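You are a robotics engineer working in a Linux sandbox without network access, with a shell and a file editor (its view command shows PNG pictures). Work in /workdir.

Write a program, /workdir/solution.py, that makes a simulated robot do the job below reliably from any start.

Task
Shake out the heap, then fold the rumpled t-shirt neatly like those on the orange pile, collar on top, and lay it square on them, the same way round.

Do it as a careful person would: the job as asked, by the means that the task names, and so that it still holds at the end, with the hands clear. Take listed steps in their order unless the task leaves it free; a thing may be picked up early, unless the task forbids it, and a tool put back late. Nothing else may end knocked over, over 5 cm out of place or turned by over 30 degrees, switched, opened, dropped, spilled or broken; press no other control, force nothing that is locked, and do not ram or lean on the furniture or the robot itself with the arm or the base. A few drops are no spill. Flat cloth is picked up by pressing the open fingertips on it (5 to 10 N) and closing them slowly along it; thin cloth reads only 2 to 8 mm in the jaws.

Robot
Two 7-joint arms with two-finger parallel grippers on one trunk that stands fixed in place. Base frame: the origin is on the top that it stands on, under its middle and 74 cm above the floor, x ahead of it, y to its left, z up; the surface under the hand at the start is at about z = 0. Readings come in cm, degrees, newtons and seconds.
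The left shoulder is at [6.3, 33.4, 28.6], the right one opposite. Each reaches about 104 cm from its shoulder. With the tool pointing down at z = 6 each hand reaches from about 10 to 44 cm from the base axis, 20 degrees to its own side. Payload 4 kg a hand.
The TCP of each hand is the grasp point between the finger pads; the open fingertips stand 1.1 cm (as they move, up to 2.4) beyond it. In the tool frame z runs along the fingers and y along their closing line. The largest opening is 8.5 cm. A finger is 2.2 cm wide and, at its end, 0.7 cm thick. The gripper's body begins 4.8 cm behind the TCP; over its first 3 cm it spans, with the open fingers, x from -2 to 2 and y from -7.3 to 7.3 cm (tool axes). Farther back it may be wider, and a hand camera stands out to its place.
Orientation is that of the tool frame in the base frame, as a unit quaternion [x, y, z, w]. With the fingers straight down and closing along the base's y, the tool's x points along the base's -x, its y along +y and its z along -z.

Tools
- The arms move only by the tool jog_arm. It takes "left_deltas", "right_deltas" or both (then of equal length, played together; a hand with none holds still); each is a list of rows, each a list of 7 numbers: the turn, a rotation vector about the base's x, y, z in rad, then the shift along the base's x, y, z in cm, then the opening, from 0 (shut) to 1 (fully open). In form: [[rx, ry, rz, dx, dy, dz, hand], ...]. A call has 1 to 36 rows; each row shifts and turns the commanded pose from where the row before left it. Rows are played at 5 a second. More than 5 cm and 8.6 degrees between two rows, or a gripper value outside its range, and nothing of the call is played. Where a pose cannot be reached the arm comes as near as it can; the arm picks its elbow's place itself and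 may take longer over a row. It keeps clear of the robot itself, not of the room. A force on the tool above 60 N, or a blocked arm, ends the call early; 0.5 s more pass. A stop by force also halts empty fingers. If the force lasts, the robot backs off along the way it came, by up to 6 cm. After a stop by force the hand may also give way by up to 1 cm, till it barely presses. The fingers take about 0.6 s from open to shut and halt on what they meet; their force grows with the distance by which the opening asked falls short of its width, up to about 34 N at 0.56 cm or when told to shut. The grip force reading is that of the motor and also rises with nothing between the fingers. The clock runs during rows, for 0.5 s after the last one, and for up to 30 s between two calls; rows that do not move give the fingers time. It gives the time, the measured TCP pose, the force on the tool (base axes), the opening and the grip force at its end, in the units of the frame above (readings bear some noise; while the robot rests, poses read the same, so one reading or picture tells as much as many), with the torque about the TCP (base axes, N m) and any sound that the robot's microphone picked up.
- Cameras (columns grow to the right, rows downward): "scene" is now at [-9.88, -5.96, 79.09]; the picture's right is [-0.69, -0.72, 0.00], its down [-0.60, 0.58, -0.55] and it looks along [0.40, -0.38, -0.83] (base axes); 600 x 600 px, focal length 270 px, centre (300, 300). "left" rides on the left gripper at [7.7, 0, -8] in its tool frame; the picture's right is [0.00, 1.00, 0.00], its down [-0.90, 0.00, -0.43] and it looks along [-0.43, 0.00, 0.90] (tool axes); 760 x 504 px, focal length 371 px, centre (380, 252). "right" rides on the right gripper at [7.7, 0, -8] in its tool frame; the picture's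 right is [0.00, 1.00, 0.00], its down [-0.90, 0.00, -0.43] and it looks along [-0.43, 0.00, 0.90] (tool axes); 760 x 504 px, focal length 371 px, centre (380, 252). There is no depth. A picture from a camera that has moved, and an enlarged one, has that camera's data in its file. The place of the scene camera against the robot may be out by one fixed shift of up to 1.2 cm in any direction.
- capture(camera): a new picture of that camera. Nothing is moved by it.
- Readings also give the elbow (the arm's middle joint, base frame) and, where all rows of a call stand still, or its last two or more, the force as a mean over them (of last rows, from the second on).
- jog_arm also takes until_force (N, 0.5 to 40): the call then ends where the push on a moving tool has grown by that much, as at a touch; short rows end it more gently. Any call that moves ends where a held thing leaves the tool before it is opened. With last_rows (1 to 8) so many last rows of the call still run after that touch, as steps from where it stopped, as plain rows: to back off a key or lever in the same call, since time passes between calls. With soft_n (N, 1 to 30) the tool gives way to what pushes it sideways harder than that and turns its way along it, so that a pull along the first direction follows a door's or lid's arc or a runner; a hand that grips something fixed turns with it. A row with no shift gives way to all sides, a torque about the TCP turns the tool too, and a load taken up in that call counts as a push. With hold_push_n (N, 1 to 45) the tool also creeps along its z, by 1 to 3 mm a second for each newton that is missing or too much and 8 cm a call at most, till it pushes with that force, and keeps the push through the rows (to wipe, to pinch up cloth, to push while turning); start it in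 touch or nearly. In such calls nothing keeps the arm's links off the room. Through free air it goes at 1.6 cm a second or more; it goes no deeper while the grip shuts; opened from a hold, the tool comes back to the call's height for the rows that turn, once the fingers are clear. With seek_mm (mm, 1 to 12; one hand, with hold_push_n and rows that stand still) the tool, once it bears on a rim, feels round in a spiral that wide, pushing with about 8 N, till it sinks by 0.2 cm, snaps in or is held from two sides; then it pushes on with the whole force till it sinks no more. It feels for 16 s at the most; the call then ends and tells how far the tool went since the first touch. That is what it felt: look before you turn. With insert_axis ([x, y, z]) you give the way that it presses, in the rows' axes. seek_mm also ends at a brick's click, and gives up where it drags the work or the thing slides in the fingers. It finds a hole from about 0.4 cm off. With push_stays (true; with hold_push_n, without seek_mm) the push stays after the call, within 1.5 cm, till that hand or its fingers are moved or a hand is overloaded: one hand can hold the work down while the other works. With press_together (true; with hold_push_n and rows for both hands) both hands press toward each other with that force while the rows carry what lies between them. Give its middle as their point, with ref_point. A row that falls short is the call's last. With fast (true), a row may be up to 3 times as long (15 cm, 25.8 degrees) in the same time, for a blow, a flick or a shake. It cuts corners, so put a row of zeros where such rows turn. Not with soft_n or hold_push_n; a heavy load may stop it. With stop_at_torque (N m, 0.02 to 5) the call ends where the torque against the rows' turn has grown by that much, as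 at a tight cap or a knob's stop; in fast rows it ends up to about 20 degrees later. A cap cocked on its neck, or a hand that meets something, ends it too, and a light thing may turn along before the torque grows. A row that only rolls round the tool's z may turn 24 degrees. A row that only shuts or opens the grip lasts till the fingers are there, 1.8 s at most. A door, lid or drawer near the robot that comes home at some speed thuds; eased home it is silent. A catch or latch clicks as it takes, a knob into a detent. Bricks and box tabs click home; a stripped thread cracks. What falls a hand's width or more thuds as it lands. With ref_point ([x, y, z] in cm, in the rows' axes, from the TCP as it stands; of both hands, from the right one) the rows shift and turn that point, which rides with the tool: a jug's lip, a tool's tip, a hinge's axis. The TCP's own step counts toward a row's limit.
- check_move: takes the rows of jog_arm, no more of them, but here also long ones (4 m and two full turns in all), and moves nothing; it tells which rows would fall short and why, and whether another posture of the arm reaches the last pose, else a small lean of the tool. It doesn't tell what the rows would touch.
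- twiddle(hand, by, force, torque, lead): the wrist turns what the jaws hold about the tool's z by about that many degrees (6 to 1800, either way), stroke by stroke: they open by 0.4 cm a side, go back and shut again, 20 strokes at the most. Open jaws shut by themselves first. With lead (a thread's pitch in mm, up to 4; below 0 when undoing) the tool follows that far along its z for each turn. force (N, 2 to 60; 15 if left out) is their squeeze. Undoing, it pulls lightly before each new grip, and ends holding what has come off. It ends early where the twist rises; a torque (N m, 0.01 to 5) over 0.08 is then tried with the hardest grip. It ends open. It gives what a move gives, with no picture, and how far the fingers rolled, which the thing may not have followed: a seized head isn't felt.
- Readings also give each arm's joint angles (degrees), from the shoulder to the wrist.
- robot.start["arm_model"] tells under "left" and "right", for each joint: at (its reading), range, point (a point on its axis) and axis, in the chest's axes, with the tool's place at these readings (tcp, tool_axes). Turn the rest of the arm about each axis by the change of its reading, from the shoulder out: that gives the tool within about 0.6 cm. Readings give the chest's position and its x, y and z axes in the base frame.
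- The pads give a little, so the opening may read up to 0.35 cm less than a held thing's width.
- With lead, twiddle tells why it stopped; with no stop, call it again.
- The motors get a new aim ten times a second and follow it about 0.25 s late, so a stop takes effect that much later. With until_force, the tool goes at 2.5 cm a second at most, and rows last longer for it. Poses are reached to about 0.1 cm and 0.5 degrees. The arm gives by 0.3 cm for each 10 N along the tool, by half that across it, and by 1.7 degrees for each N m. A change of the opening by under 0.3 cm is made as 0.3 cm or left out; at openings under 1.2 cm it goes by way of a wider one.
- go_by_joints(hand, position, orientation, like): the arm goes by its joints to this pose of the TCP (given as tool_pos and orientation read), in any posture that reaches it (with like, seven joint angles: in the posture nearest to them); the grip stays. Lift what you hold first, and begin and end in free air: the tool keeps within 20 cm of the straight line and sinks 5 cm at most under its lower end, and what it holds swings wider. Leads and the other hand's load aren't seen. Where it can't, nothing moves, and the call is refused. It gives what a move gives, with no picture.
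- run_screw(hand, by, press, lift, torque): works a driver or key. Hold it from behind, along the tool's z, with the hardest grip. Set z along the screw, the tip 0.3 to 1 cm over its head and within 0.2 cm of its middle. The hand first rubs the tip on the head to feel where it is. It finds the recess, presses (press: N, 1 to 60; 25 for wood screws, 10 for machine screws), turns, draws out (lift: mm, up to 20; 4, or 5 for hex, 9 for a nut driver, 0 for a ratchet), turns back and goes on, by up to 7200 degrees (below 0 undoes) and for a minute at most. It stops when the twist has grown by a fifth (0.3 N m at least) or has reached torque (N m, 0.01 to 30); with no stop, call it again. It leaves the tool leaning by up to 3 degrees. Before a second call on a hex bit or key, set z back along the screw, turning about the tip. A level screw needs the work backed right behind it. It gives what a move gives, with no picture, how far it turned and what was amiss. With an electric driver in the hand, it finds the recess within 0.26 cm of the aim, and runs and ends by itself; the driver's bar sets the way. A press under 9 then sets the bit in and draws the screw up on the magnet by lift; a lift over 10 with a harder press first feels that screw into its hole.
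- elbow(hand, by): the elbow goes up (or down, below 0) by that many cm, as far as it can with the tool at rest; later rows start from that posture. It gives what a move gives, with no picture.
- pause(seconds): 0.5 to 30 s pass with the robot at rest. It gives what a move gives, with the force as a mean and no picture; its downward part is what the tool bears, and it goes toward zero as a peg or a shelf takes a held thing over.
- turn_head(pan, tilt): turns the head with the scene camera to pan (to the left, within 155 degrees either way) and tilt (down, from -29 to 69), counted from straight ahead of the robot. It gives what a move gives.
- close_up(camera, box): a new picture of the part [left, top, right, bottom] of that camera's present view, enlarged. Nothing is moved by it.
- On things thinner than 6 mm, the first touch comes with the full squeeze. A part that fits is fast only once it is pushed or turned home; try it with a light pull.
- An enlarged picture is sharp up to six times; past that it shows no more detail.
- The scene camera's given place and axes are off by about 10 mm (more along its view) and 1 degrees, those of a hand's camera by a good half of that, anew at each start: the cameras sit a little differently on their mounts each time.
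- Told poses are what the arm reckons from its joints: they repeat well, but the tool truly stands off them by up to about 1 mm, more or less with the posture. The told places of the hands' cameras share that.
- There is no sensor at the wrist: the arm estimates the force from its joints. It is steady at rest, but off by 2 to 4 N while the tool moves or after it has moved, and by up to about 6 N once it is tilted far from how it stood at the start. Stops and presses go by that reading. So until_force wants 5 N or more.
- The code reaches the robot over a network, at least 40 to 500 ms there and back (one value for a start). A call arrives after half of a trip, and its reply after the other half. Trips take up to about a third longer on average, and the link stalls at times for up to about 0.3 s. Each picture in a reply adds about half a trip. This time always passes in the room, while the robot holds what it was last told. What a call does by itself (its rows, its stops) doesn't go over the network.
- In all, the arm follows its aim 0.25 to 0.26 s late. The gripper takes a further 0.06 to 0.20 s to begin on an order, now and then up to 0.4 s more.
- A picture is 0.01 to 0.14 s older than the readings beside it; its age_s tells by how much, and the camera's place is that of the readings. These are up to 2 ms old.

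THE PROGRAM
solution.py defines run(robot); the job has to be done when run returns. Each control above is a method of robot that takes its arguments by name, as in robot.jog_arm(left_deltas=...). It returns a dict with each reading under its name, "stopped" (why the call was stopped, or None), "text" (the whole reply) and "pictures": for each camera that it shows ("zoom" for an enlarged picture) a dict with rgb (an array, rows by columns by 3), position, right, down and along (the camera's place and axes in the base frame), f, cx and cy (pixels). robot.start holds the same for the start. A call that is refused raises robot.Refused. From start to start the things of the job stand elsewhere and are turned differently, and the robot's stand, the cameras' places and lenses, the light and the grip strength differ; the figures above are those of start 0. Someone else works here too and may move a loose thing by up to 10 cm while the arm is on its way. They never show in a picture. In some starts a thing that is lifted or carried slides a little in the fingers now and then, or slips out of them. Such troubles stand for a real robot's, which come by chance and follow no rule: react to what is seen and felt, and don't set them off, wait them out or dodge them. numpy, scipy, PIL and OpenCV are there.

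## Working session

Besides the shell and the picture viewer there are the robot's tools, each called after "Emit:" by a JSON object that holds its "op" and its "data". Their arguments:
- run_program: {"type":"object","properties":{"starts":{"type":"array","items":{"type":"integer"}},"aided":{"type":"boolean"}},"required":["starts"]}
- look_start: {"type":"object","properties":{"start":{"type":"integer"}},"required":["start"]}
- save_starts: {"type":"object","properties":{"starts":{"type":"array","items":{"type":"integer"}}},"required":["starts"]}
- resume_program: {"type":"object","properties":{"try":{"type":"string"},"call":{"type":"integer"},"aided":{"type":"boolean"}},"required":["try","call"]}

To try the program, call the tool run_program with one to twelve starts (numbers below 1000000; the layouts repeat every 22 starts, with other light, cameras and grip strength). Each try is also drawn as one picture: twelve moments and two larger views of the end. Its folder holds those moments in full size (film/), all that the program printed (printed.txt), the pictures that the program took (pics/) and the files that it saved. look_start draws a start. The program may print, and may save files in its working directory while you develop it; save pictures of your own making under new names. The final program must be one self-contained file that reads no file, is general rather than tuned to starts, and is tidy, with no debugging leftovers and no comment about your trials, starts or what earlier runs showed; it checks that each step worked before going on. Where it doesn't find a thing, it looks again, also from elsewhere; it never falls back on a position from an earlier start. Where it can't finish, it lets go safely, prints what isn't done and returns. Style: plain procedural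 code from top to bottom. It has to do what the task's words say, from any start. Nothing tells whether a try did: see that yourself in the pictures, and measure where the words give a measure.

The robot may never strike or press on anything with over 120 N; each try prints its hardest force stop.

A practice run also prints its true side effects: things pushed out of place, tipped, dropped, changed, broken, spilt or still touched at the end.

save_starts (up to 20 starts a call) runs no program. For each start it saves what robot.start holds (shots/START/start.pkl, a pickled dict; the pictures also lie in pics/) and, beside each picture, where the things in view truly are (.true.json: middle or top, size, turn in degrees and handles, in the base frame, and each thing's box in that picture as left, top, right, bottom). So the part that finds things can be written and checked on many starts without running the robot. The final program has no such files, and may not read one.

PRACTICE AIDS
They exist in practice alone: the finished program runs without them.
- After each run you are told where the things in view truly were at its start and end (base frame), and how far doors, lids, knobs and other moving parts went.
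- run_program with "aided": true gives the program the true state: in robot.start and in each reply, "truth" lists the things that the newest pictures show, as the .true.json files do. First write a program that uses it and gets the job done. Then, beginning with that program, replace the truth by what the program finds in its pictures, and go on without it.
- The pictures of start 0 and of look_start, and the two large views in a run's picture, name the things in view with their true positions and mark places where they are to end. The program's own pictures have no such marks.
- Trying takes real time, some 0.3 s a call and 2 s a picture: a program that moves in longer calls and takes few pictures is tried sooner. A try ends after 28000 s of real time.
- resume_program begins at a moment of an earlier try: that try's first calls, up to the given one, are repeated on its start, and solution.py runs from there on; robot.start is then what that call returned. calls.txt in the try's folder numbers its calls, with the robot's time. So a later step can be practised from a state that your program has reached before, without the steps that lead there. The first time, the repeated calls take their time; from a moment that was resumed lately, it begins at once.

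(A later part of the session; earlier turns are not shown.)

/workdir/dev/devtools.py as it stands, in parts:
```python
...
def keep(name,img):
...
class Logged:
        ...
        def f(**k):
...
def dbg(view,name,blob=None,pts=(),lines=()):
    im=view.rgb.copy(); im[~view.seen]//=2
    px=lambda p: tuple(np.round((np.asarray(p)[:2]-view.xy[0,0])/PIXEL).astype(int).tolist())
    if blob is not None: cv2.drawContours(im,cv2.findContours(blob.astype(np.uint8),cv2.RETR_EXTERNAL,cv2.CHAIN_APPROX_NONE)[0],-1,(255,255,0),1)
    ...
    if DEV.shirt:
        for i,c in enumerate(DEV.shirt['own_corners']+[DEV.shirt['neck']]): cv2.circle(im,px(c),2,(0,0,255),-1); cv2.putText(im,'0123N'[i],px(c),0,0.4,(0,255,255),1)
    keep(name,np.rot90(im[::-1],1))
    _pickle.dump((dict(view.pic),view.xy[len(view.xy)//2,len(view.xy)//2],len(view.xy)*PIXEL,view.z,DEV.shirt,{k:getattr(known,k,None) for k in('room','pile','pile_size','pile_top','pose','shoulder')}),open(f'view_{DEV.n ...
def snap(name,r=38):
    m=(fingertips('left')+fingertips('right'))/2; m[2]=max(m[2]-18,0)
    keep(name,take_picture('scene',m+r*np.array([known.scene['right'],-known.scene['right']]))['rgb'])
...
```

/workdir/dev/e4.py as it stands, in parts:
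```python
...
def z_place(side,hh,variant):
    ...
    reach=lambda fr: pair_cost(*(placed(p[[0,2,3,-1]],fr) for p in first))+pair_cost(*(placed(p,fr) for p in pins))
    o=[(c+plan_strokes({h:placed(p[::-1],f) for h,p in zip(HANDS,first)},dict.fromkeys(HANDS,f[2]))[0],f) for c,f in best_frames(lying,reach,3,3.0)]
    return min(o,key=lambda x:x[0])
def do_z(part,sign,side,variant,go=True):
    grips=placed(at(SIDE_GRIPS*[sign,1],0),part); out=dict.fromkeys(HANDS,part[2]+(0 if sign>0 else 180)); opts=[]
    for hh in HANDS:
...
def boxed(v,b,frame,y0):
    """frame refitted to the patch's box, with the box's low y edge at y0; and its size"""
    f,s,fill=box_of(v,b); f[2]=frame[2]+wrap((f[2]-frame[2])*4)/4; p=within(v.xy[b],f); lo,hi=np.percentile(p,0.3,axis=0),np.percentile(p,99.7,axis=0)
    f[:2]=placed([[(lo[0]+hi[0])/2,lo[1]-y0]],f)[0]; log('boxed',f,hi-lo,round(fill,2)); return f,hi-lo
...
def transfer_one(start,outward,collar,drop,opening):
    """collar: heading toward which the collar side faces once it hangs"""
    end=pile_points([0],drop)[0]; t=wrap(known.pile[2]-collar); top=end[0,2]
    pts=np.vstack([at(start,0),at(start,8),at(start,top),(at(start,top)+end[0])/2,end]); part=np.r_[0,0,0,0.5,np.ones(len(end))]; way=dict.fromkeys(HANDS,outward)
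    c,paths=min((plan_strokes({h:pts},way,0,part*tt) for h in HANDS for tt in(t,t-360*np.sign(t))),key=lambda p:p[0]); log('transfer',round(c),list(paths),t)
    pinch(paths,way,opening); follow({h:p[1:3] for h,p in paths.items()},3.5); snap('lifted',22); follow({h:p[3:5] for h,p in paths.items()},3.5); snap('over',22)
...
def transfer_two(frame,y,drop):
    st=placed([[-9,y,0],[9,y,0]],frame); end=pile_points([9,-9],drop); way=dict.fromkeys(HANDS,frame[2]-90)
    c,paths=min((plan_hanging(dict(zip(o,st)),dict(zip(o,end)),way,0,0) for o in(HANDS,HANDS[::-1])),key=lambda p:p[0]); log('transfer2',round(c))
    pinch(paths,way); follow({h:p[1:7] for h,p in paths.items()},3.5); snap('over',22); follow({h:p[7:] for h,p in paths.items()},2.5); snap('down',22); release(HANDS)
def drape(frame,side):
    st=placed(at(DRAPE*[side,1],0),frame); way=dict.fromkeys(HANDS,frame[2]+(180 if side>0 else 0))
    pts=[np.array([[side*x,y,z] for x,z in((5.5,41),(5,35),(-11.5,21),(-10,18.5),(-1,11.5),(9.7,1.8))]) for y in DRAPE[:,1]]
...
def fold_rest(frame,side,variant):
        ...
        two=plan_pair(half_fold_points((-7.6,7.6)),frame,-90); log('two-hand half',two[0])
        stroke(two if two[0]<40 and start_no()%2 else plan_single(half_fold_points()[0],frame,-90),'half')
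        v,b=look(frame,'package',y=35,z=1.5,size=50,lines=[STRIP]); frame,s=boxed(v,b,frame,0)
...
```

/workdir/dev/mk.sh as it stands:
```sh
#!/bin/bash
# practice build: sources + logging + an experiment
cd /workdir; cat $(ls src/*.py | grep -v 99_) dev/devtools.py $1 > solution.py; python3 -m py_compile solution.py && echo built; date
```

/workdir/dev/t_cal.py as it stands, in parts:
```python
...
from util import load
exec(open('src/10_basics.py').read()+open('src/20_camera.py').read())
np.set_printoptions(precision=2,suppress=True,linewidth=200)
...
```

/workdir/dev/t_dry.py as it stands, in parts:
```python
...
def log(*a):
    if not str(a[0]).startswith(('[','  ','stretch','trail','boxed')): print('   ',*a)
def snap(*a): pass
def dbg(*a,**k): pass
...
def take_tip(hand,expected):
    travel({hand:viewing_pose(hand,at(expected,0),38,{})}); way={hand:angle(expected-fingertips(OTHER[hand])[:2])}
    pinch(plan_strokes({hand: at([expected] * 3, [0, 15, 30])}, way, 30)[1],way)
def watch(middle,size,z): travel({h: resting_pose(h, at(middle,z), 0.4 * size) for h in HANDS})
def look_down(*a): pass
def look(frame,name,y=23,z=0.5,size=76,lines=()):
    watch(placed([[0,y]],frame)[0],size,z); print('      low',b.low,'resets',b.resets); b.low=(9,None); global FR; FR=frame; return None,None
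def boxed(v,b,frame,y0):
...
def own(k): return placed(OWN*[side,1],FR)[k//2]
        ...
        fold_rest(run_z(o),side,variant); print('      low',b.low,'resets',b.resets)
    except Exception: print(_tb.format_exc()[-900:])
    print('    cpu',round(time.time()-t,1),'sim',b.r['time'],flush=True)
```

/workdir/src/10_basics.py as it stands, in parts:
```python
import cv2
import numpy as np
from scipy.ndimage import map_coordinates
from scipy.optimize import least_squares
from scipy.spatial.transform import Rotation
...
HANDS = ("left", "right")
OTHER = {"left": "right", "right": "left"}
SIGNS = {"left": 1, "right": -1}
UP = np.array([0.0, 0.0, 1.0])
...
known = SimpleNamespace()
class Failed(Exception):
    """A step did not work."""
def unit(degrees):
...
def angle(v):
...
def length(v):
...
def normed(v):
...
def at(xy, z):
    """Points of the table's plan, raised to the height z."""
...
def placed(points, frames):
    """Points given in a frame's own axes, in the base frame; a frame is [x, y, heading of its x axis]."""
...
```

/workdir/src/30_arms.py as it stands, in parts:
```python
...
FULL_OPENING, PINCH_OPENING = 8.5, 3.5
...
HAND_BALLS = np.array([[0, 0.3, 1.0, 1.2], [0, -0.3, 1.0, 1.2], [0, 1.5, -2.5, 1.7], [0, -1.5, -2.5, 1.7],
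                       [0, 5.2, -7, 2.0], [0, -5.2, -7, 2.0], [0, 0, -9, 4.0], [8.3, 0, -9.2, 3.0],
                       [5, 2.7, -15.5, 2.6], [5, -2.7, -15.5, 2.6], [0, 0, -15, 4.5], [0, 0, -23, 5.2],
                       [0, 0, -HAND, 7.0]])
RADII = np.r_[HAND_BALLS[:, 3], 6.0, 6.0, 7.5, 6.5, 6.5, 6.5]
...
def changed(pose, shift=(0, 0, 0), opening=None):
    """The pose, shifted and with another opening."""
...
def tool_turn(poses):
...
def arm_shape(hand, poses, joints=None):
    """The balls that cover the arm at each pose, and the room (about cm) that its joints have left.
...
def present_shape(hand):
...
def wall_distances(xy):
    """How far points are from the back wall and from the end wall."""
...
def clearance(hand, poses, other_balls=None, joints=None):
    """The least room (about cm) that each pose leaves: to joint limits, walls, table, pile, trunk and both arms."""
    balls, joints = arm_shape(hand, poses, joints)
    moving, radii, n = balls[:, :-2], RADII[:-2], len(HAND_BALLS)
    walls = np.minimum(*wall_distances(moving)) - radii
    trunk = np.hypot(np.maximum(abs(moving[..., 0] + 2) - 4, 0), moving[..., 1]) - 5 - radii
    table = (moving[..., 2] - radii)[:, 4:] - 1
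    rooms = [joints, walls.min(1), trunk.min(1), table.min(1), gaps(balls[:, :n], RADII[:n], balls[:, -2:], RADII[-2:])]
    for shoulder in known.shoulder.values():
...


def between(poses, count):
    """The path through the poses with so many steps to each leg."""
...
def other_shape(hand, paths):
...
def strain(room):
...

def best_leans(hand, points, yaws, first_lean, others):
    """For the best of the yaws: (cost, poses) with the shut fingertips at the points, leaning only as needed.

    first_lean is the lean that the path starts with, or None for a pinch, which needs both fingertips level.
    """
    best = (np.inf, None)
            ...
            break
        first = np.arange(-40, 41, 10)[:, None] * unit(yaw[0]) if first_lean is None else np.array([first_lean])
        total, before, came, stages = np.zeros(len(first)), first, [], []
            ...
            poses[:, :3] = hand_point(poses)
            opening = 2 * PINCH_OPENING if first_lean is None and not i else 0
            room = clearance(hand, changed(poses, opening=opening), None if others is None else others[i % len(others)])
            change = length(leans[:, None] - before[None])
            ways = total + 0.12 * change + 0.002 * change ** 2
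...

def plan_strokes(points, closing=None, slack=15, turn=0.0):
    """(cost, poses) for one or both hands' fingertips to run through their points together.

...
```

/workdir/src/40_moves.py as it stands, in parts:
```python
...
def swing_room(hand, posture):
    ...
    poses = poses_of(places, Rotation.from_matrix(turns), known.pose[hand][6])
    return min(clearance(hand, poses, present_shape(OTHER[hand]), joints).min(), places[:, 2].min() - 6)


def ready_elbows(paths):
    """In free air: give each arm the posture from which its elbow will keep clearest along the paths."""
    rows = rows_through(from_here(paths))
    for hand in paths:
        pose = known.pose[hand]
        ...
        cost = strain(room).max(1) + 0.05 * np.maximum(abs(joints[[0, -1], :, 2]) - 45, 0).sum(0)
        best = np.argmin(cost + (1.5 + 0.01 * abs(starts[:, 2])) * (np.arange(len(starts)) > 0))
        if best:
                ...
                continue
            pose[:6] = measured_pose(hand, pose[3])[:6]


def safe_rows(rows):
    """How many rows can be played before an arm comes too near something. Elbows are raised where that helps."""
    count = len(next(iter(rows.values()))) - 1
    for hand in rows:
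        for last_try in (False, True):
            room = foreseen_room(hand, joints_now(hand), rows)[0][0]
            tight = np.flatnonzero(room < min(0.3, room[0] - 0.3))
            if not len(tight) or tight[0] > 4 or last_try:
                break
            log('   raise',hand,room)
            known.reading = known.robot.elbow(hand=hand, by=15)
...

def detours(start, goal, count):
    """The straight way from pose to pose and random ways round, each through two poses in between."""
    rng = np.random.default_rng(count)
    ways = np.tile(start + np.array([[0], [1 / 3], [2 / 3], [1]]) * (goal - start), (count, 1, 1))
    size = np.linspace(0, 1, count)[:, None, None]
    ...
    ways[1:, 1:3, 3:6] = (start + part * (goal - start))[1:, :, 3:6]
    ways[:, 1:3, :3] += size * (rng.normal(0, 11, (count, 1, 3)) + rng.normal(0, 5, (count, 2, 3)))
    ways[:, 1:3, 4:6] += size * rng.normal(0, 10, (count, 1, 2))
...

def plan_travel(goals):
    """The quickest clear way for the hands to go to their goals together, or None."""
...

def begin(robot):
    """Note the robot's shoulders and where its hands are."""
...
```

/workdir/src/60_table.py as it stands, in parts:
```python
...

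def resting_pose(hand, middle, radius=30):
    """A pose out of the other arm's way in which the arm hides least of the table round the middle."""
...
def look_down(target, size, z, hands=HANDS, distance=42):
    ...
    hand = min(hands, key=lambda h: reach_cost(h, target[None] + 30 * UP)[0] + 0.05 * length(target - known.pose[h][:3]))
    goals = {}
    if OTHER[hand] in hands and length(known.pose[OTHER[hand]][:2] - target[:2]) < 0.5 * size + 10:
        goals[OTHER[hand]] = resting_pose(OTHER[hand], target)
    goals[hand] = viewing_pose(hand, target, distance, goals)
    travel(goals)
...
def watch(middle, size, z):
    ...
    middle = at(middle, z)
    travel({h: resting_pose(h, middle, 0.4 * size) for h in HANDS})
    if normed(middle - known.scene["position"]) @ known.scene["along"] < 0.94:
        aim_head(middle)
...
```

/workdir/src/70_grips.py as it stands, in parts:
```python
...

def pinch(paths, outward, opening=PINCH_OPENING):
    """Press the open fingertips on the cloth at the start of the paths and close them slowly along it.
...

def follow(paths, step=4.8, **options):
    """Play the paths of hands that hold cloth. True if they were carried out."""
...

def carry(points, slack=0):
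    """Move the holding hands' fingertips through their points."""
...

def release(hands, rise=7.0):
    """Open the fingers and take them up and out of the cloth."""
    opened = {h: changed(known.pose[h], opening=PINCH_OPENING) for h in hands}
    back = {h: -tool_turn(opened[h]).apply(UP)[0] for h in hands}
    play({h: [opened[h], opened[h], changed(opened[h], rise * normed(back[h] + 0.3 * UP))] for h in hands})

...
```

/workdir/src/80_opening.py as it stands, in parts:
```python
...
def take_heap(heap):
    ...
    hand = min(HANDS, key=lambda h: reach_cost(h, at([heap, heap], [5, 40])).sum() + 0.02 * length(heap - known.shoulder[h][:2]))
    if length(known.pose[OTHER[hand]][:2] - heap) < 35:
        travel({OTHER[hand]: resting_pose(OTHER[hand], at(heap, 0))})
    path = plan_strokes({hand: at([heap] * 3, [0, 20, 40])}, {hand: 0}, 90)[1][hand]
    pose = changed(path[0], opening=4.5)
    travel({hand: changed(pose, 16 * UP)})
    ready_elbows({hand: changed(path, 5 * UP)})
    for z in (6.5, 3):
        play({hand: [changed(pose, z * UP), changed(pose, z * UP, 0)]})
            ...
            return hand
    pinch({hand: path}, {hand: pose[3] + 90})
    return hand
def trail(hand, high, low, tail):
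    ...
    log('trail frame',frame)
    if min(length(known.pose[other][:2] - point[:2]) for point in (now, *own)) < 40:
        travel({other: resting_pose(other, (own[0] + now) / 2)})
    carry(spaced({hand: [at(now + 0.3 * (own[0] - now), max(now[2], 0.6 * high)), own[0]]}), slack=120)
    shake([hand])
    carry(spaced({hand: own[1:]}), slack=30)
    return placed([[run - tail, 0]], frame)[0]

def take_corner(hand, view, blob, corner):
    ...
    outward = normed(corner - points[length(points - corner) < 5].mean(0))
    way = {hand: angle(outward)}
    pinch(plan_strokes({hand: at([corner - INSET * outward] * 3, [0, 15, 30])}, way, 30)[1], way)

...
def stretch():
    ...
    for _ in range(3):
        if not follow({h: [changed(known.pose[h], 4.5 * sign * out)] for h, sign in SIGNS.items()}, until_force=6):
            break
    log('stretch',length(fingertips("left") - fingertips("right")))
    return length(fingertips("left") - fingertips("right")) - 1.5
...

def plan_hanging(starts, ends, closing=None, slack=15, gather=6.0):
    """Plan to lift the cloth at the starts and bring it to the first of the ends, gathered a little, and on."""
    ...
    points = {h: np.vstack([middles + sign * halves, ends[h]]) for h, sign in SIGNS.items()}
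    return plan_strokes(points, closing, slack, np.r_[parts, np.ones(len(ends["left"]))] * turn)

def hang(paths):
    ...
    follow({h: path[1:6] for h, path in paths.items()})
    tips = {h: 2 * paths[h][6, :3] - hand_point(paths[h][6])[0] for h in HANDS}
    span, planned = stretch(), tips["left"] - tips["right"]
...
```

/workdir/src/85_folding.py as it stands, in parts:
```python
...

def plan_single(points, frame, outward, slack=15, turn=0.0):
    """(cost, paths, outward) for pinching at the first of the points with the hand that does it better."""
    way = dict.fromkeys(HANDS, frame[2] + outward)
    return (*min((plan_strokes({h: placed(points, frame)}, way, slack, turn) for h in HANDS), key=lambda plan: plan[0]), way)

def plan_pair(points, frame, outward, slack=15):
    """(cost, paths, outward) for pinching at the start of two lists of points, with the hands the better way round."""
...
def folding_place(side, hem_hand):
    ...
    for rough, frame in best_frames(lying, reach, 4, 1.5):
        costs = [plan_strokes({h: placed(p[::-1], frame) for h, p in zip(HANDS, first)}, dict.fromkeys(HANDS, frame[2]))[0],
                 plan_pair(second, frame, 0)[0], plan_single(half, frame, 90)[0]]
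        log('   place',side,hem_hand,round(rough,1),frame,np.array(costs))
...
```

```bash
cd /workdir && python3 - <<'EOF'
p='src/30_arms.py'; s=open(p).read()
s=s.replace('''    moving, radii, n = balls[:, :-2], RADII[:-2], len(HAND_BALLS)
    walls = np.minimum(*wall_distances(moving)) - radii
''','''    moving, radii, n = balls[:, :-2], RADII[:-2], len(HAND_BALLS)
    walls = np.minimum(*wall_distances(moving)) - radii - (ELBOW_DRIFT if joints is None else 0)
''').replace("balls, joints = arm_shape(hand, poses, joints)","balls, play_left = arm_shape(hand, poses, joints)").replace("rooms = [joints, walls","rooms = [play_left, walls")
s=s.replace("LEANS = ","ELBOW_DRIFT = np.r_[np.zeros(len(HAND_BALLS)), 1.0, 2.0, 3.0, 1.0]  # more room for an elbow that is not known\nLEANS = ",1)
s=s.replace('''def best_leans(hand, points, yaws, first_lean, others):
    """For the best of the yaws: (cost, poses) with the shut fingertips at the points, leaning only as needed.

    first_lean is the lean that the path starts with, or None for a pinch, which needs both fingertips level.
    """''','''def opened(poses, outward, opening=PINCH_OPENING):
    """The poses with the fingers open, the inner one where the shut fingertips were."""
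    poses = np.atleast_2d(poses)
    _, across, along = tool_turn(poses).as_matrix().transpose(2, 0, 1)
    sweep = across * np.sign(across[:, :2] @ unit(outward))[:, None] * opening / 2
    return changed(poses, sweep + along * (finger_length(0) - finger_length(opening)), opening)


def best_leans(hand, points, yaws, outward, others):
    """For the best of the yaws: (cost, poses) with the shut fingertips at the points, leaning only as needed.

    With an outward heading the path starts with a pinch, which needs both fingertips level.
    """''')
s=s.replace("first = np.arange(-40, 41, 10)[:, None] * unit(yaw[0]) if first_lean is None else np.array([first_lean])","first = known.pose[hand][None, 4:6] if outward is None else np.arange(-40, 41, 10)[:, None] * unit(yaw[0])")
s=s.replace('''            opening = 2 * PINCH_OPENING if first_lean is None and not i else 0
            room = clearance(hand, changed(poses, opening=opening), None if others is None else others[i % len(others)])
''','''            room = clearance(hand, poses if i or outward is None else opened(poses, outward),
                             None if others is None else others[i % len(others)])
''')
i=s.index('def plan_strokes')
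s=s[:i]+'''def plan_strokes(points, outward=None, slack=15, turn=0.0):
    """(cost, poses) for one or both hands' fingertips to run through their points together.

    The hands turn by about turn (in all, or up to each point). With outward, the heading from the cloth to its
    edge, the first points are pinches; without, the hands go on from where they are.
    """
    paths, costs = {}, {}
    for hand in (list(points) * 2)[:2 * len(points) - 1]:
        other, part = OTHER[hand], np.linspace(0, 1, len(points[hand]))
        turns = turn * part if np.isscalar(turn) else np.asarray(turn)
        in_the_way = other in paths or (other not in points and (outward is None or not known.pose[other][6]))
        if outward is None:
            yaws = [(known.pose[hand][3] + turns + off * part, 0.06 * abs(off))
                    for off in range(-slack, slack + 1, 30 if slack > 15 else 15)]
        else:
            yaws = [(yaw + turns, cost) for yaw, cost in yaw_choices(hand, points[hand][0], outward, slack)]
        costs[hand], paths[hand] = best_leans(hand, np.asarray(points[hand], float), yaws, outward,
                                              other_shape(hand, paths) if in_the_way else None)
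    return sum(costs.values()), paths
'''
open(p,'w').write(s)

p='src/40_moves.py'; s=open(p).read()
s=s.replace('''    return min(clearance(hand, poses, present_shape(OTHER[hand]), joints).min(), places[:, 2].min() - 6)
''','''    strayed = length(places - known.pose[hand][:3]).max()
    return min(clearance(hand, poses, present_shape(OTHER[hand]), joints).min(), places[:, 2].min() - 5,
               (20 if known.pose[hand][6] else 6) - strayed)
''')
s=s.replace("tight = np.flatnonzero(room < min(0.3, room[0] - 0.3))","tight = np.flatnonzero(room < min(-0.3, room[0] - 0.4))")
i=s.index('def plan_travel'); j=s.index('def begin')
s=s[:i]+'''def clear_ways(goals):
    """Clear ways for the hands to go to their goals together, the quickest first."""
    first, last = (path_clearance({h: [end[h]] * 2 for h in goals}) for end in (known.pose, goals))
    needed = np.interp(np.arange(21), [0, 7, 13, 20], np.minimum([first - 0.3, 1.5, 1.5, max(last - 0.3, -1)], 1.5))
    for count in (1, 40, 250):
        ways = {h: detours(known.pose[h], goals[h], count) for h in goals}
        dense = {h: between(ways[h], 7).reshape(-1, 7) for h in goals}
        room = np.min([clearance(h, dense[h], other_shape(h, dense)).reshape(count, -1) for h in goals], 0)
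        for k in np.argsort(np.max([duration(w) for w in ways.values()], 0)):
            if (room[k] > needed).all() and (k or count == 1):
                yield {h: ways[h][k, 1 if k else 3:] for h in goals}


def travel(goals):
    """Bring hands to their goal poses through free air: together if they can, else one after the other."""
    for way in islice(clear_ways(goals), 4):
        still = {h: [known.pose[h]] * len(next(iter(way.values()))) for h in HANDS if h not in way and known.pose[h][6]}
        if ready_elbows({**way, **still}):
            if not play(way):
                raise Failed("a hand was held up on its way")
            return
    for hand in HANDS if len(goals) == 2 else ():
        if path_clearance({hand: [goals[hand]] * 2}) > 0 and any(clear_ways({hand: goals[hand]})):
            travel({hand: goals[hand]})
            return travel({OTHER[hand]: goals[OTHER[hand]]})
    raise Failed("no clear way for the hands")


'''+s[j:]
s=s.replace('''    """In free air: give each arm the posture from which its elbow will keep clearest along the paths."""
    rows = rows_through(from_here(paths))
''','''    """In free air: give each arm the posture from which its elbow keeps clearest along the paths. True if they do."""
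    rows = rows_through(from_here(paths))
''')
s=s.replace('''            pose[:6] = measured_pose(hand, pose[3])[:6]


def safe_rows''','''            pose[:6] = measured_pose(hand, pose[3])[:6]
    return not any(len(tight_rows(hand, rows)) for hand in paths)


def tight_rows(hand, rows):
    room = foreseen_room(hand, joints_now(hand), rows)[0][0]
    return np.flatnonzero(room < min(-0.3, room[0] - 0.4))


def safe_rows''')
s=s.replace('''            room = foreseen_room(hand, joints_now(hand), rows)[0][0]
            tight = np.flatnonzero(room < min(-0.3, room[0] - 0.4))
            if not''','''            tight = tight_rows(hand, rows)
            if not''').replace("log('   raise',hand,room)","log('   raise',hand,tight)")
open(p,'w').write(s)

p='src/10_basics.py'; s=open(p).read()
s=s.replace("import numpy as np\n","import numpy as np\nfrom itertools import islice\n"); open(p,'w').write(s)

p='src/60_table.py'; s=open(p).read()
i=s.index('def resting_pose'); j=s.index('def look_down')
s=s[:i]+'''def resting_pose(hand, beside, spots=()):
    """A pose well clear of the other arm at the poses beside, in which the arm hides few of the spots."""
    poses = np.array([[*at(known.shoulder[hand][:2] + out * unit(heading), z), heading + roll, *(tilt * unit(heading)),
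                       PINCH_OPENING] for out, z, tilt in ((30, 22, 0), (40, 22, 0), (34, 36, 0), (52, 45, 45))
                      for heading in range(-130, 131, 10) for roll in (-80, 0, 80)])
    room = np.min([clearance(hand, poses, other) for other in arm_shape(OTHER[hand], beside)[0]], 0)
    cost = strain(room - 1) + 0.15 * duration(np.stack([0 * poses + known.pose[hand], poses], 1))
    cost += 0.1 * np.maximum(20 - SIGNS[hand] * poses[:, 1], 0)
    if len(spots):
        balls = arm_shape(hand, poses)[0] - known.scene["position"]
        along = balls @ normed(spots - known.scene["position"]).T
        cost += 40 * (length(balls)[..., None] ** 2 - along ** 2 < (RADII[:, None] + 1) ** 2).any(1).mean(1)
    return poses[cost.argmin()]


def make_way(hand, path):
    """Take the other hand, if it is free, out of the way of this hand's path."""
    other, path = OTHER[hand], np.vstack([path[0], between(path, 2)])
    beside = clearance(hand, path, present_shape(other))
    if known.pose[other][6] and (beside < np.minimum(clearance(hand, path), 6)).any():
        travel({other: resting_pose(other, np.vstack([known.pose[hand], path]))})


'''+s[j:]
s=s.replace('''    goals = {}
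    if OTHER[hand] in hands and length(known.pose[OTHER[hand]][:2] - target[:2]) < 0.5 * size + 10:
        goals[OTHER[hand]] = resting_pose(OTHER[hand], target)
''','''    goals, other = {}, OTHER[hand]
    if other in hands and length(known.pose[other][:2] - target[:2]) < 0.5 * size + 10:
        goals[other] = resting_pose(other, [[*at(target, 30), angle(target - known.shoulder[hand]), 0, 0, 8]])
''')
s=s.replace('''    travel({h: resting_pose(h, middle, 0.4 * size) for h in HANDS})
''','''    stand_back(middle, 0.4 * size)
''')
s=s.replace('''def watch(''','''def stand_back(middle, radius):
    """Take both arms out of the scene camera's sight of the table round the middle."""
    spots = at(middle[:2] + covered(radius * unit(np.arange(0, 360, 45))), 0)
    spots, goals = spots[table_room(spots) > 0], {"left": np.array([36, 55, 22, 35, 0, 0, 0])}
    for hand in HANDS[::-1]:
        goals[hand] = resting_pose(hand, goals[OTHER[hand]], spots)
    travel(goals)


def watch(''')
open(p,'w').write(s)

p='src/70_grips.py'; s=open(p).read()
i=s.index('def pinch'); j=s.index('def follow')
s=s[:i]+'''def approach(paths, poses):
    """Bring the hands over the poses, with their elbows ready for the paths."""
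    above = {}
    for hand, pose in poses.items():
        shifts = at(np.vstack([[0, 0], 4 * unit(np.arange(0, 360, 45))]), 8)
        options = changed(np.tile(pose, (len(shifts), 1)), shifts)
        beside = other_shape(hand, {**poses, **above}) if len(poses) == 2 else None
        above[hand] = options[np.argmin(strain(clearance(hand, options, beside)) + 0.3 * length(shifts[:, :2]))]
        if len(poses) == 1:
            make_way(hand, np.vstack([above[hand], paths[hand]]))
    travel(above)
    ready_elbows(paths)


def pinch(paths, outward, opening=PINCH_OPENING):
    """Press the open fingertips on the cloth at the start of the paths and close them slowly along it.

    The inner finger stays where it is, while the outer one sweeps the cloth's edge in to it.
    """
    poses = {h: opened(paths[h][0], outward, opening)[0] for h in paths}
    approach(paths, poses)
    play({h: [changed(poses[h], z * UP) for z in (3.5, 0.6)] for h in paths})
    parts = np.r_[0, 0, 0, 0, np.linspace(0, 1, 8), 1, 1]
    play({h: [changed(known.pose[h], k * at(paths[h][0, :2] - poses[h][:2], 0), (1 - k) * opening) for k in parts]
          for h in paths}, hold_push_n=8)
    check_holds(paths)


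'''+s[j:]
s=s.replace('''    opened = {h: changed(known.pose[h], opening=PINCH_OPENING) for h in hands}
    back = {h: -tool_turn(opened[h]).apply(UP)[0] for h in hands}
    play({h: [opened[h], opened[h], changed(opened[h], rise * normed(back[h] + 0.3 * UP))] for h in hands})''','''    poses = {h: changed(known.pose[h], opening=PINCH_OPENING) for h in hands}
    back = {h: -tool_turn(poses[h]).apply(UP)[0] for h in hands}
    play({h: [poses[h], poses[h], changed(poses[h], rise * normed(back[h] + 0.3 * UP))] for h in hands})''')
open(p,'w').write(s)

p='src/80_opening.py'; s=open(p).read()
s=s.replace('''    if length(known.pose[OTHER[hand]][:2] - heap) < 35:
        travel({OTHER[hand]: resting_pose(OTHER[hand], at(heap, 0))})
    path = plan_strokes({hand: at([heap] * 3, [0, 20, 40])}, {hand: 0}, 90)[1][hand]
    pose = changed(path[0], opening=4.5)
    travel({hand: changed(pose, 16 * UP)})
    ready_elbows({hand: changed(path, 5 * UP)})
''','''    path = plan_strokes({hand: at([heap] * 3, [0, 20, 40])}, 0, 90)[1][hand]
    pose = changed(path[0], opening=4.5)
    approach({hand: changed(path, 5 * UP)}, {hand: changed(pose, 9 * UP)})
''').replace("pinch({hand: path}, {hand: pose[3] + 90})","pinch({hand: path}, pose[3] + 90)")
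s=s.replace('''    if min(length(known.pose[other][:2] - point[:2]) for point in (now, *own)) < 40:
        travel({other: resting_pose(other, (own[0] + now) / 2)})
    carry(spaced({hand: [at(now + 0.3 * (own[0] - now), max(now[2], 0.6 * high)), own[0]]}), slack=120)
    shake([hand])
    carry(spaced({hand: own[1:]}), slack=30)
''','''    points = np.vstack([between([now, at(now + 0.3 * (own[0] - now), max(now[2], 0.6 * high)), own[0]], 2), own[1:]])
    path = plan_strokes({hand: np.vstack([now, points])}, slack=120)[1][hand]
    make_way(hand, path)
    follow({hand: path[1:5]})
    ready_elbows({hand: path[5:]})
    shake([hand])
    follow({hand: path[5:]})
''')
s=s.replace('''    way = {hand: angle(outward)}
    pinch(plan_strokes({hand: at([corner - INSET * outward] * 3, [0, 15, 30])}, way, 30)[1], way)''','''    pinch(plan_strokes({hand: at([corner - INSET * outward] * 3, [0, 15, 30])}, angle(outward), 30)[1], angle(outward))''')
s=s.replace("def plan_hanging(starts, ends, closing=None","def plan_hanging(starts, ends, outward=None").replace("plan_strokes(points, closing, slack, np.r_","plan_strokes(points, outward, slack, np.r_")
s=s.replace('''    tips = {h: 2 * paths[h][6, :3]''','''    ready_elbows({h: path[6:] for h, path in paths.items()})
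    tips = {h: 2 * paths[h][6, :3]''')
open(p,'w').write(s)
s=open('src/30_arms.py').read().replace("(other not in points and (outward is None or not known.pose[other][6]))","(other not in points and not known.pose[other][6])"); open('src/30_arms.py','w').write(s)
s=open('src/70_grips.py').read(); i=s.index('def carry'); j=s.index('def release'); open('src/70_grips.py','w').write(s[:i]+s[j:])

p='src/85_folding.py'; s=open(p).read()
s=s.replace("way = dict.fromkeys(HANDS, frame[2] + outward)","way = frame[2] + outward").replace("dict.fromkeys(HANDS, frame[2]))","frame[2])")
s=s.replace("plan_pair(second, frame, 0)[0], plan_single(half, frame, 90)[0]","plan_pair(second, frame, 90 - 90 * side)[0], plan_single(half, frame, -90)[0]")
open(p,'w').write(s)
import re
p='dev/e4.py'; s=open(p).read()
s=s.replace("dict.fromkeys(HANDS,f[2])","f[2]").replace("dict.fromkeys(HANDS,part[2]+(0 if sign>0 else 180))","part[2]+(0 if sign>0 else 180)").replace("dict.fromkeys(HANDS,outward)","outward").replace("dict.fromkeys(HANDS,frame[2]-90)","frame[2]-90").replace("dict.fromkeys(HANDS,frame[2]+(180 if side>0 else 0))","frame[2]+(180 if side>0 else 0)")
open(p,'w').write(s)
p='dev/t_dry.py'; s=open(p).read()
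s=s.replace("way={hand:angle(expected-fingertips(OTHER[hand])[:2])}","way=angle(expected-fingertips(OTHER[hand])[:2])").replace("travel({h: resting_pose(h, at(middle,z), 0.4 * size) for h in HANDS})","stand_back(at(middle,z),0.4*size)").replace("print(_tb.format_exc()[-900:])","print('    EXC',_tb.format_exc().strip().split('\\n')[-1],[f.name for f in _tb.extract_tb(sys.exc_info()[2])])")
s=s.replace("print('      low',b.low,'resets',b.resets); b.low=(9,None)","low()").replace("print('      low',b.low,'resets',b.resets)","low()").replace("def snap","def low():\n    if b.low[0]<0.5: print('      low',*b.low)\n    b.low=(9,None)\ndef snap").replace("'sim',b.r['time']","'sim',b.r['time'],'resets',b.resets").replace("'trail','boxed'","'trail','boxed','true','two-','half','second'")
open(p,'w').write(s)
EOF
dev/mk.sh dev/e4.py; (python3 dev/t_dry.py 5 1 7 0 13 2 > /tmp/a.txt 2>&1 & python3 dev/t_dry.py 20 8 4 6 17 3 > /tmp/b.txt 2>&1; wait); cat /tmp/a.txt /tmp/b.txt | sed 's/np.float64//g' | cut -c1-240
```

```text
built
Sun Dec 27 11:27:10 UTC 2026
5 variant 1
    spread ((3.853133566895269), array([55.2, -1.4, 40. ]), 1) 23.421548629853596
    z 63 1 [ 68.8  30.2 130. ]
    transfer 2 ['left'] -84.0
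    cpu 21.9 sim 131.3 resets 3
1 variant 1
    spread ((22.782663370108153), array([55.2, -3.4, 40. ]), 1) 31.72572880991481
    z 77 1 [ 64.1  21.  120. ]
    transfer 3 ['left'] -71.0
    cpu 21.1 sim 129.8 resets 1
7 variant 2
    spread ((30.64781656519534), array([49.2, -1.4, 40. ]), 1) 30.20197567852001
    z 67 1 [ 56.9  21.2 110. ]
    drape 17 2 [ 58.1  20.  110. ]
    transfer2 203
    EXC Failed: no clear way for the hands ['<module>', 'fold_rest', 'transfer_two', 'pinch', 'approach', 'travel', 'travel']
    cpu 17.6 sim 109.3 resets 3
0 variant 2
    spread ((36.691138904404355), array([ 16.8, -10.8, 120. ]), -1) 29.443248830136348
    z 96 -1 [ 16.8  20.9 220. ]
    drape 22 16 [ 17.9  23.1 190. ]
    transfer2 19
    cpu 12.3 sim 123.3 resets 1
13 variant 1
    spread ((12.65809079919097), array([10.8, 17. , 80. ]), -1) 30.5289556600818
    z 114 -1 [ 21.  -14.6 310. ]
    EXC Failed: no clear way for the hands ['<module>', 'fold_rest', 'stroke', 'pinch', 'approach', 'make_way', 'travel']
    cpu 14.0 sim 101.3 resets 2
2 variant 2
    spread ((57.93962054204422), array([45.2, -4.7, 60. ]), 1) 136.7496440114532
    spread ((58.02598038642122), array([10.8, 17. , 80. ]), -1) 30.542280085948335
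    z 70 1 [ 54.9  15.2 110. ]
    drape 13 1 [ 58.   19.1 130. ]
    transfer2 223
      low 0.1 left [ 46.  -2.   6. -50.   6.  -8.   4.] [ 18.  47. -35.  97.  41.  38. -23.]
    cpu 11.0 sim 127.6 resets 3
20 variant 1
    spread ((13.864997408370074), array([10.8, 17. , 80. ]), -1) 32.27191496322877
    z 94 1 [ 28.4 -16.   10. ]
    transfer 3 ['left'] 43.00000000000003
    cpu 17.8 sim 131.9 resets 3
8 variant 2
   FAIL left room [ 0.9 -1.8] nominal [ 0.9 -1.8]
        pose [ 32.7 -21.1  58.5 -70.   14.5 -35.1   0. ] -> [ 31.4 -22.9  62.4 -70.   16.1 -38.8   0. ] j [62.2 18.5  0.7 44.3 -3.9 79.4  7.8] [64.8 19.9  0.8 36.8 -2.6 81.3  5.2] other j [ 21.9  20.6  43.1 103.5 -15.8  62.1  16.9] [ 45.4 -
        alone [7.3] joint room [11.6]
    EXC Failed: an arm would come too near something ['<module>', 'trail', 'follow', 'play', 'safe_rows', 'safe_rows']
    cpu 3.3 sim 41.0 resets 5
4 variant 3
    spread ((28.43867253335854), array([45.5, 34. , 90. ]), 1) 44.96112177392008
    z 137 -1 [ 26.   50.4 190. ]
      low 0.2 left [ 13.  20.   3.  15. -29.  -8.   0.] [ -1.  44. -31. 144.   5.  19. -47.]
    drape 12 2 [ 28.   47.5 180. ]
    transfer 6 ['left'] 68.0
    cpu 18.1 sim 130.0 resets 3
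6 variant 3
    spread ((20.582172137780567), array([51.2, -3.4, 40. ]), 1) 27.7231804898404
    z 65 -1 [ 17.   22.2 230. ]
    drape 16 0 [ 58.4  19.8 120. ]
    transfer 0 ['left'] 81.0
    cpu 18.0 sim 119.9 resets 1
17 variant 1
    spread ((22.367899747962294), array([55.2,  0.6, 40. ]), 1) 26.90486224063016
    z 81 1 [ 64.1  21.  120. ]
    transfer 4 ['left'] -78.0
    cpu 15.2 sim 135.7 resets 4
3 variant 3
    spread ((26.701714502549986), array([44.8, -5.2, 30. ]), 1) 29.56485935327109
    z 61 1 [ 54.9  15.2 110. ]
    drape 8 0 [ 58.   19.1 130. ]
    transfer 2 ['left'] 100.0
    cpu 10.9 sim 124.7 resets 3
```

```bash
cd /workdir && python3 - <<'EOF'
p='src/40_moves.py'; s=open(p).read()
s=s.replace('''    rows = rows_through(from_here(paths))
    for hand in paths:
        pose = known.pose[hand]''','''    count = len(next(iter(paths.values())))
    rows = rows_through(from_here({**paths, **{h: [known.pose[h]] * count for h in HANDS if h not in paths}}))
    for hand in rows:
        pose = known.pose[hand]''')
s=s.replace('''        still = {h: [known.pose[h]] * len(next(iter(way.values()))) for h in HANDS if h not in way and known.pose[h][6]}
        if ready_elbows({**way, **still}):''','''        if ready_elbows(way):''')
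s=s.replace("best = np.argmin(cost + (1.5 + 0.01 * abs(starts[:, 2]))","best = np.argmin(cost + (2.5 + 0.01 * abs(starts[:, 2]))")
open(p,'w').write(s)
p='src/80_opening.py'; s=open(p).read()
s=s.replace('''    follow({hand: path[1:5]})
    ready_elbows({hand: path[5:]})
    shake([hand])
''','''    follow({hand: path[1:2]})
    ready_elbows({hand: path[2:]})
    follow({hand: path[2:5]})
    shake([hand])
''')
open(p,'w').write(s)
p='dev/e4.py'; s=open(p).read()
s=s.replace("log('transfer2',round(c))\n","log('transfer2',round(c))\n    if c>90: return transfer_one(placed([[0,y]],frame)[0],frame[2]-90,frame[2]+90,23,3.5)\n")
open(p,'w').write(s)
EOF
cat >> dev/fakebot.py <<'EOF'
_travel=travel
def travel(goals):
    try: return _travel(goals)
    except Failed as e:
        if 'no clear' in str(e):
            print('   NOWAY',{h:(known.pose[h],goals.get(h),joints_now(h)) for h in HANDS},'first,last',[path_clearance({h: [end[h]] * 2 for h in goals}).round(1) for end in (known.pose, goals)],len(list(clear_ways(goals))))
        raise
EOF
dev/mk.sh dev/e4.py; (python3 dev/t_dry.py 13 7 > /tmp/a.txt 2>&1 & python3 dev/t_dry.py 8 2 > /tmp/b.txt 2>&1; wait); cat /tmp/a.txt /tmp/b.txt | sed 's/np.float64//g; s/array//g' | cut -c1-440
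```

```text
built
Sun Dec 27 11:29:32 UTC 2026
13 variant 1
    spread ((12.65809079919097), ([10.8, 17. , 80. ]), -1) 30.5289556600818
    z 114 -1 [ 21.  -14.6 310. ]
   NOWAY {'left': (([43.6, 19.3, 22. , 60. , -0. , -0. ,  3.5]), None, ([ 28.7,  17.6,  11.5, 102.6,  -4. ,  60.1, -75.7])), 'right': (([ 32. , -11.1,  36. ,  40. ,  -0. ,  -0. ,   3.5]), ([  -9. ,  -59. ,   22. , -120. ,   -0. ,   -0. ,    3.5]), ([46.9,  3.6,  7.7, 93. , -0.5, 83.4,  0.9]))} first,last [(4.1), (2.5)] 0
    EXC Failed: no clear way for the hands ['<module>', 'fold_rest', 'stroke', 'pinch', 'approach', 'make_way', 'travel', 'travel']
    cpu 19.5 sim 102.3 resets 2
7 variant 2
    spread ((30.64781656519534), ([49.2, -1.4, 40. ]), 1) 30.20197567851999
    z 67 1 [ 56.9  21.2 110. ]
    drape 17 2 [ 58.1  20.  110. ]
    transfer2 203
    transfer 1 ['left'] 131.0
    cpu 18.9 sim 129.3 resets 3
8 variant 2
    spread ((25.61880007022476), ([ 16.8, -10.8, 120. ]), -1) 24.234278165334356
    z 85 1 [  9.2   5.  240. ]
   FAIL left room [ 3.3 -1.1] nominal [ 3.3 -1.1]
        pose [ 11.4 -15.6  55.2 -15.  -11.5 -27.7   0. ] -> [  7.  -14.4  55.2 -15.  -11.5 -27.7   0. ] j [ 79.7   9.4  11.   58.5 -21.8  89.4 -58.5] [ 85.    6.    8.6  62.6 -18.   86.5 -64.5] other j [ 18.4   0.9 -10.4  62.6  17.8 105.1 127.6] [ 40.2 -24.5  55.6 150.   17.3 -10.    0. ]
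        alone [-1.1] joint room [10.2]
   FAIL right room [4.  4.3] nominal [1.3 3.3]
        pose [ 40.2 -24.5  55.6 150.   17.3 -10.    0. ] -> [ 44.5 -25.7  55.6 150.   17.3 -10.    0. ] j [ 18.4   0.9 -10.4  62.6  17.8 105.1 127.6] [ 16.1   5.6  -8.2  57.7  17.5 104.1 132. ] other j [ 79.7   9.4  11.   58.5 -21.8  89.4 -58.5] [ 11.4 -15.6  55.2 -15.  -11.5 -27.7   0. ]
        alone [4.3] joint room [4.3]
    EXC Failed: an arm would come too near something ['<module>', 'run_z', 'hang', 'stretch', 'follow', 'play', 'safe_rows', 'safe_rows']
    cpu 9.3 sim 71.8 resets 1
2 variant 2
    spread ((57.93962054204422), ([45.2, -4.7, 60. ]), 1) 136.7496440114532
    spread ((58.02598038642122), ([10.8, 17. , 80. ]), -1) 30.542280085948335
    z 70 1 [ 54.9  15.2 110. ]
    drape 13 1 [ 58.   19.1 130. ]
    transfer2 223
    transfer 0 ['left'] 90.0
    cpu 16.0 sim 122.9 resets 1
```

```bash
cd /workdir && python3 - <<'EOF'
p='src/40_moves.py'; s=open(p).read()
s=s.replace('''def detours(start, goal, count):
    """The straight way from pose to pose and random ways round, each through two poses in between."""
    rng = np.random.default_rng(count)
''','''def detours(hand, goal, count):
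    """The straight way to the goal and random ways round, each through two poses in between."""
    rng, start, shoulder = np.random.default_rng(count), known.pose[hand], known.shoulder[hand][:2]
''')
s=s.replace('''    ways[:, 1:3, :3] += size''','''    ends = np.array([start[:2], goal[:2]]) - shoulder
    ways[1::2, 1:3, :2] = shoulder + np.linspace(*length(ends), 4)[1:3, None] * unit(np.linspace(*angle(ends), 4)[1:3])
    ways[:, 1:3, :3] += size''').replace("detours(known.pose[h], goals[h], count)","detours(h, goals[h], count)")
open(p,'w').write(s)
p='src/60_table.py'; s=open(p).read()
s=s.replace("for heading in range(-130, 131, 10) for roll in (-80, 0, 80)","for heading in range(-100, 101, 10) for roll in (-80, 0, 80)"); open(p,'w').write(s)
p='src/80_opening.py'; s=open(p).read()
s=s.replace('''        if not follow({h: [changed(known.pose[h], 4.5 * sign * out)] for h, sign in SIGNS.items()}, until_force=6):
            break
''','''        wider = {h: changed(known.pose[h], 4.5 * sign * out) for h, sign in SIGNS.items()}
        wider = {h: [pose] for h, pose in wider.items() if path_clearance({h: [pose] * 2}) > 0}
        if not wider or not follow(wider, until_force=6):
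            break
''')
open(p,'w').write(s)
EOF
dev/mk.sh dev/e4.py; (python3 dev/t_dry.py 13 0 4 > /tmp/a.txt 2>&1 & python3 dev/t_dry.py 8 20 17 > /tmp/b.txt 2>&1; wait); cat /tmp/a.txt /tmp/b.txt | sed 's/np.float64//g; s/array//g' | grep -v spread | cut -c1-340
```

```text
built
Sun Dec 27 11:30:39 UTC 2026
13 variant 1
    z 114 -1 [ 21.  -14.6 310. ]
   NOWAY {'left': (([43.6, 19.3, 22. , 60. , -0. , -0. ,  3.5]), None, ([ 62.1,  25. ,  59.5, 103.7, -23.7,  64.9, -54.6])), 'right': (([ 32. , -11.1,  36. ,  40. ,  -0. ,  -0. ,   3.5]), ([ 34.2, -22.7,  22. ,  20. ,   0. ,   0. ,   3.5]), ([43.9,  3.7,  4.4, 92.9, -0.3, 83.4,  0.6]))} first,last [(4.1), (-2.6)] 0
    EXC Failed: no clear way for the hands ['<module>', 'fold_rest', 'stroke', 'pinch', 'approach', 'make_way', 'travel', 'travel']
    cpu 16.1 sim 103.4 resets 1
0 variant 2
    z 96 -1 [ 16.8  20.9 220. ]
    drape 22 16 [ 17.9  23.1 190. ]
    transfer2 19
    cpu 12.0 sim 124.3 resets 1
4 variant 3
    z 137 -1 [ 26.   50.4 190. ]
      low 0.2 left [ 13.  20.   3.  15. -29.  -8.   0.] [ -1.  44. -31. 144.   5.  19. -47.]
    drape 12 2 [ 28.   47.5 180. ]
    transfer 6 ['left'] 68.0
    cpu 15.2 sim 130.8 resets 3
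8 variant 2
    z 85 1 [  9.2   5.  240. ]
    drape 18 4 [ 22.  -15.9 200. ]
    transfer2 174
    transfer 6 ['right'] -86.0
    cpu 14.5 sim 124.5 resets 1
20 variant 1
    z 94 1 [ 28.4 -16.   10. ]
    transfer 3 ['left'] 43.00000000000003
    cpu 22.3 sim 134.8 resets 3
17 variant 1
    z 81 1 [ 64.1  21.  120. ]
    transfer 4 ['left'] -78.0
    cpu 17.8 sim 136.7 resets 4
```

```bash
cd /workdir && python3 - <<'EOF'
p='src/60_table.py'; s=open(p).read()
s=s.replace('''    """A pose well clear of the other arm at the poses beside, in which the arm hides few of the spots."""''','''    """(cost, pose): a pose well clear of the other arm at the poses beside, which hides few of the spots."""''')
s=s.replace('''PINCH_OPENING] for out, z, tilt in ((30, 22, 0), (40, 22, 0), (34, 36, 0), (52, 45, 45))
''','''PINCH_OPENING]
                      for out, z, tilt in ((30, 22, 0), (40, 22, 0), (34, 36, 0), (52, 45, 45), (24, 42, 0), (50, 72, 75))
''')
s=s.replace("    return poses[cost.argmin()]\n\n\ndef make_way","    return cost.min(), poses[cost.argmin()]\n\n\ndef make_way")
s=s.replace("np.vstack([known.pose[hand], path]))})","np.vstack([known.pose[hand], path]))[1]})").replace("0, 0, 8]])\n    goals[hand] = viewing","0, 0, 8]])[1]\n    goals[hand] = viewing").replace("goals[OTHER[hand]], spots)","goals[OTHER[hand]], spots)[1]")
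open(p,'w').write(s)
p='src/85_folding.py'; s=open(p).read()
i=s.index('def plan_single'); j=s.index('def plan_pair')
s=s[:i]+'''def plan_single(points, outward, slack=15, turns=(0.0,)):
    """(cost, paths, outward) for pinching at the first of the points with the hand that does it better."""
    options = []
    for hand in HANDS:
        cost, paths = min((plan_strokes({hand: points}, outward, slack, turn) for turn in turns), key=lambda plan: plan[0])
        options.append((cost + resting_pose(OTHER[hand], paths[hand])[0], paths, outward))
    return min(options, key=lambda option: option[0])


'''+s[j:]
s=s.replace("plan_single(half, frame, -90)[0]","plan_single(placed(half, frame), frame[2] - 90)[0]")
open(p,'w').write(s)
p='dev/e4.py'; s=open(p).read()
s=s.replace("plan_single(half_fold_points()[0],frame,-90)","plan_single(placed(half_fold_points()[0],frame),frame[2]-90)")
s=s.replace("c,paths=min((plan_strokes({h:pts},way,0,part*tt) for h in HANDS for tt in(t,t-360*np.sign(t))),key=lambda p:p[0])","c,paths,_=plan_single(pts,way,0,[part*tt for tt in(t,t-360*np.sign(t))])")
open(p,'w').write(s)
EOF
dev/mk.sh dev/e4.py; (python3 dev/t_dry.py 13 0 4 1 > /tmp/a.txt 2>&1 & python3 dev/t_dry.py 8 20 17 7 > /tmp/b.txt 2>&1; wait); cat /tmp/a.txt /tmp/b.txt | sed 's/np.float64//g; s/array//g' | grep -v spread | cut -c1-340
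```

```text
built
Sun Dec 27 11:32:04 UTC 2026
13 variant 1
    z 118 -1 [ 21.  -14.6 310. ]
    transfer 2 ['left'] 108.0
    cpu 18.4 sim 142.5 resets 1
0 variant 2
    z 96 -1 [ 16.8  20.9 220. ]
    drape 22 16 [ 17.9  23.1 190. ]
    transfer2 19
    cpu 14.3 sim 124.3 resets 1
4 variant 3
    z 137 -1 [ 26.   50.4 190. ]
      low 0.2 left [ 13.  20.   3.  15. -29.  -8.   0.] [ -1.  44. -31. 144.   5.  19. -47.]
    drape 12 2 [ 28.   47.5 180. ]
    transfer 6 ['left'] 68.0
    cpu 13.0 sim 130.8 resets 3
1 variant 1
    z 79 1 [ 64.1  21.  120. ]
    transfer 3 ['left'] -71.0
    cpu 19.4 sim 130.8 resets 1
8 variant 2
    z 85 1 [  9.2   5.  240. ]
    drape 18 4 [ 22.  -15.9 200. ]
    transfer2 174
    transfer 6 ['right'] -86.0
    cpu 12.2 sim 124.5 resets 1
20 variant 1
    z 94 1 [ 28.4 -16.   10. ]
    transfer 4 ['left'] 43.00000000000003
    cpu 15.8 sim 134.8 resets 3
17 variant 1
    z 86 1 [ 64.1  21.  120. ]
    transfer 5 ['left'] -78.0
    cpu 20.3 sim 136.7 resets 4
7 variant 2
    z 67 1 [ 56.9  21.2 110. ]
    drape 17 2 [ 58.1  20.  110. ]
    transfer2 203
    transfer 2 ['left'] 131.0
    cpu 16.3 sim 129.3 resets 3
```

```bash
cd /workdir && python3 - <<'EOF'
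p='dev/devtools.py'; s=open(p).read()
s=s.replace("m=(fingertips('left')+fingertips('right'))/2; m[2]=max(m[2]-18,0)","m=np.mean([fingertips(h) for h in HANDS if not known.pose[h][6]],0); m[2]=max(m[2]-18,m[2]/2)")
s=s.replace("cv2.putText(im,'0123N'[i],px(c),0,0.4,(0,255,255),1)","labels.append(('0123N'[i],px(c)))").replace("    im=view.rgb.copy(); im[~view.seen]//=2\n","    im=view.rgb.copy(); im[~view.seen]//=2; labels=[]\n")
s=s.replace("    keep(name,np.rot90(im[::-1],1))\n","    im=np.ascontiguousarray(np.rot90(im[::-1],1)); n=len(im)\n    for t,(u,v) in labels: cv2.putText(im,t,(n-1-v,n-1-u),0,0.4,(0,255,255),1)\n    keep(name,im)\n")
open(p,'w').write(s)
p='dev/e4.py'; s=open(p).read()
s='''_pinch=pinch
def pinch(paths,outward,opening=PINCH_OPENING):
    try: _pinch(paths,outward,opening); log('PINCH ok',[known.reading[h+'_width'] for h in paths]); return
    except Failed as e:
        if 'slipped' not in str(e): raise
    bad=[h for h in paths if not holds(h)]; log('PINCH MISSED',bad); snap('missed',20)
    poses={h:opened(paths[h][0],outward,opening)[0] for h in bad}
    for h in bad: poses[h][:2]=paths[h][0,:2]+0.6*(poses[h][:2]-paths[h][0,:2])
    play({h:[changed(known.pose[h],2*UP,opening),changed(poses[h],2*UP),changed(poses[h],0.5*UP)] for h in bad})
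    play({h:[changed(known.pose[h],opening=opening*w) for w in(1,1,1,1,.8,.6,.4,.2,0)] for h in bad},hold_push_n=8); check_holds(paths)
'''+s
open(p,'w').write(s)
EOF
python3 - <<'EOF'
import numpy as np
a=np.zeros((5,5),int); a[1,3]=1  # (u=3,v=1)
b=np.rot90(a[::-1],1); print(np.argwhere(b),(5-1-1,5-1-3))
EOF
dev/mk.sh dev/e4.py
```

```text
[[1 3]] (3, 1)
built
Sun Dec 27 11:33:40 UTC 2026
```

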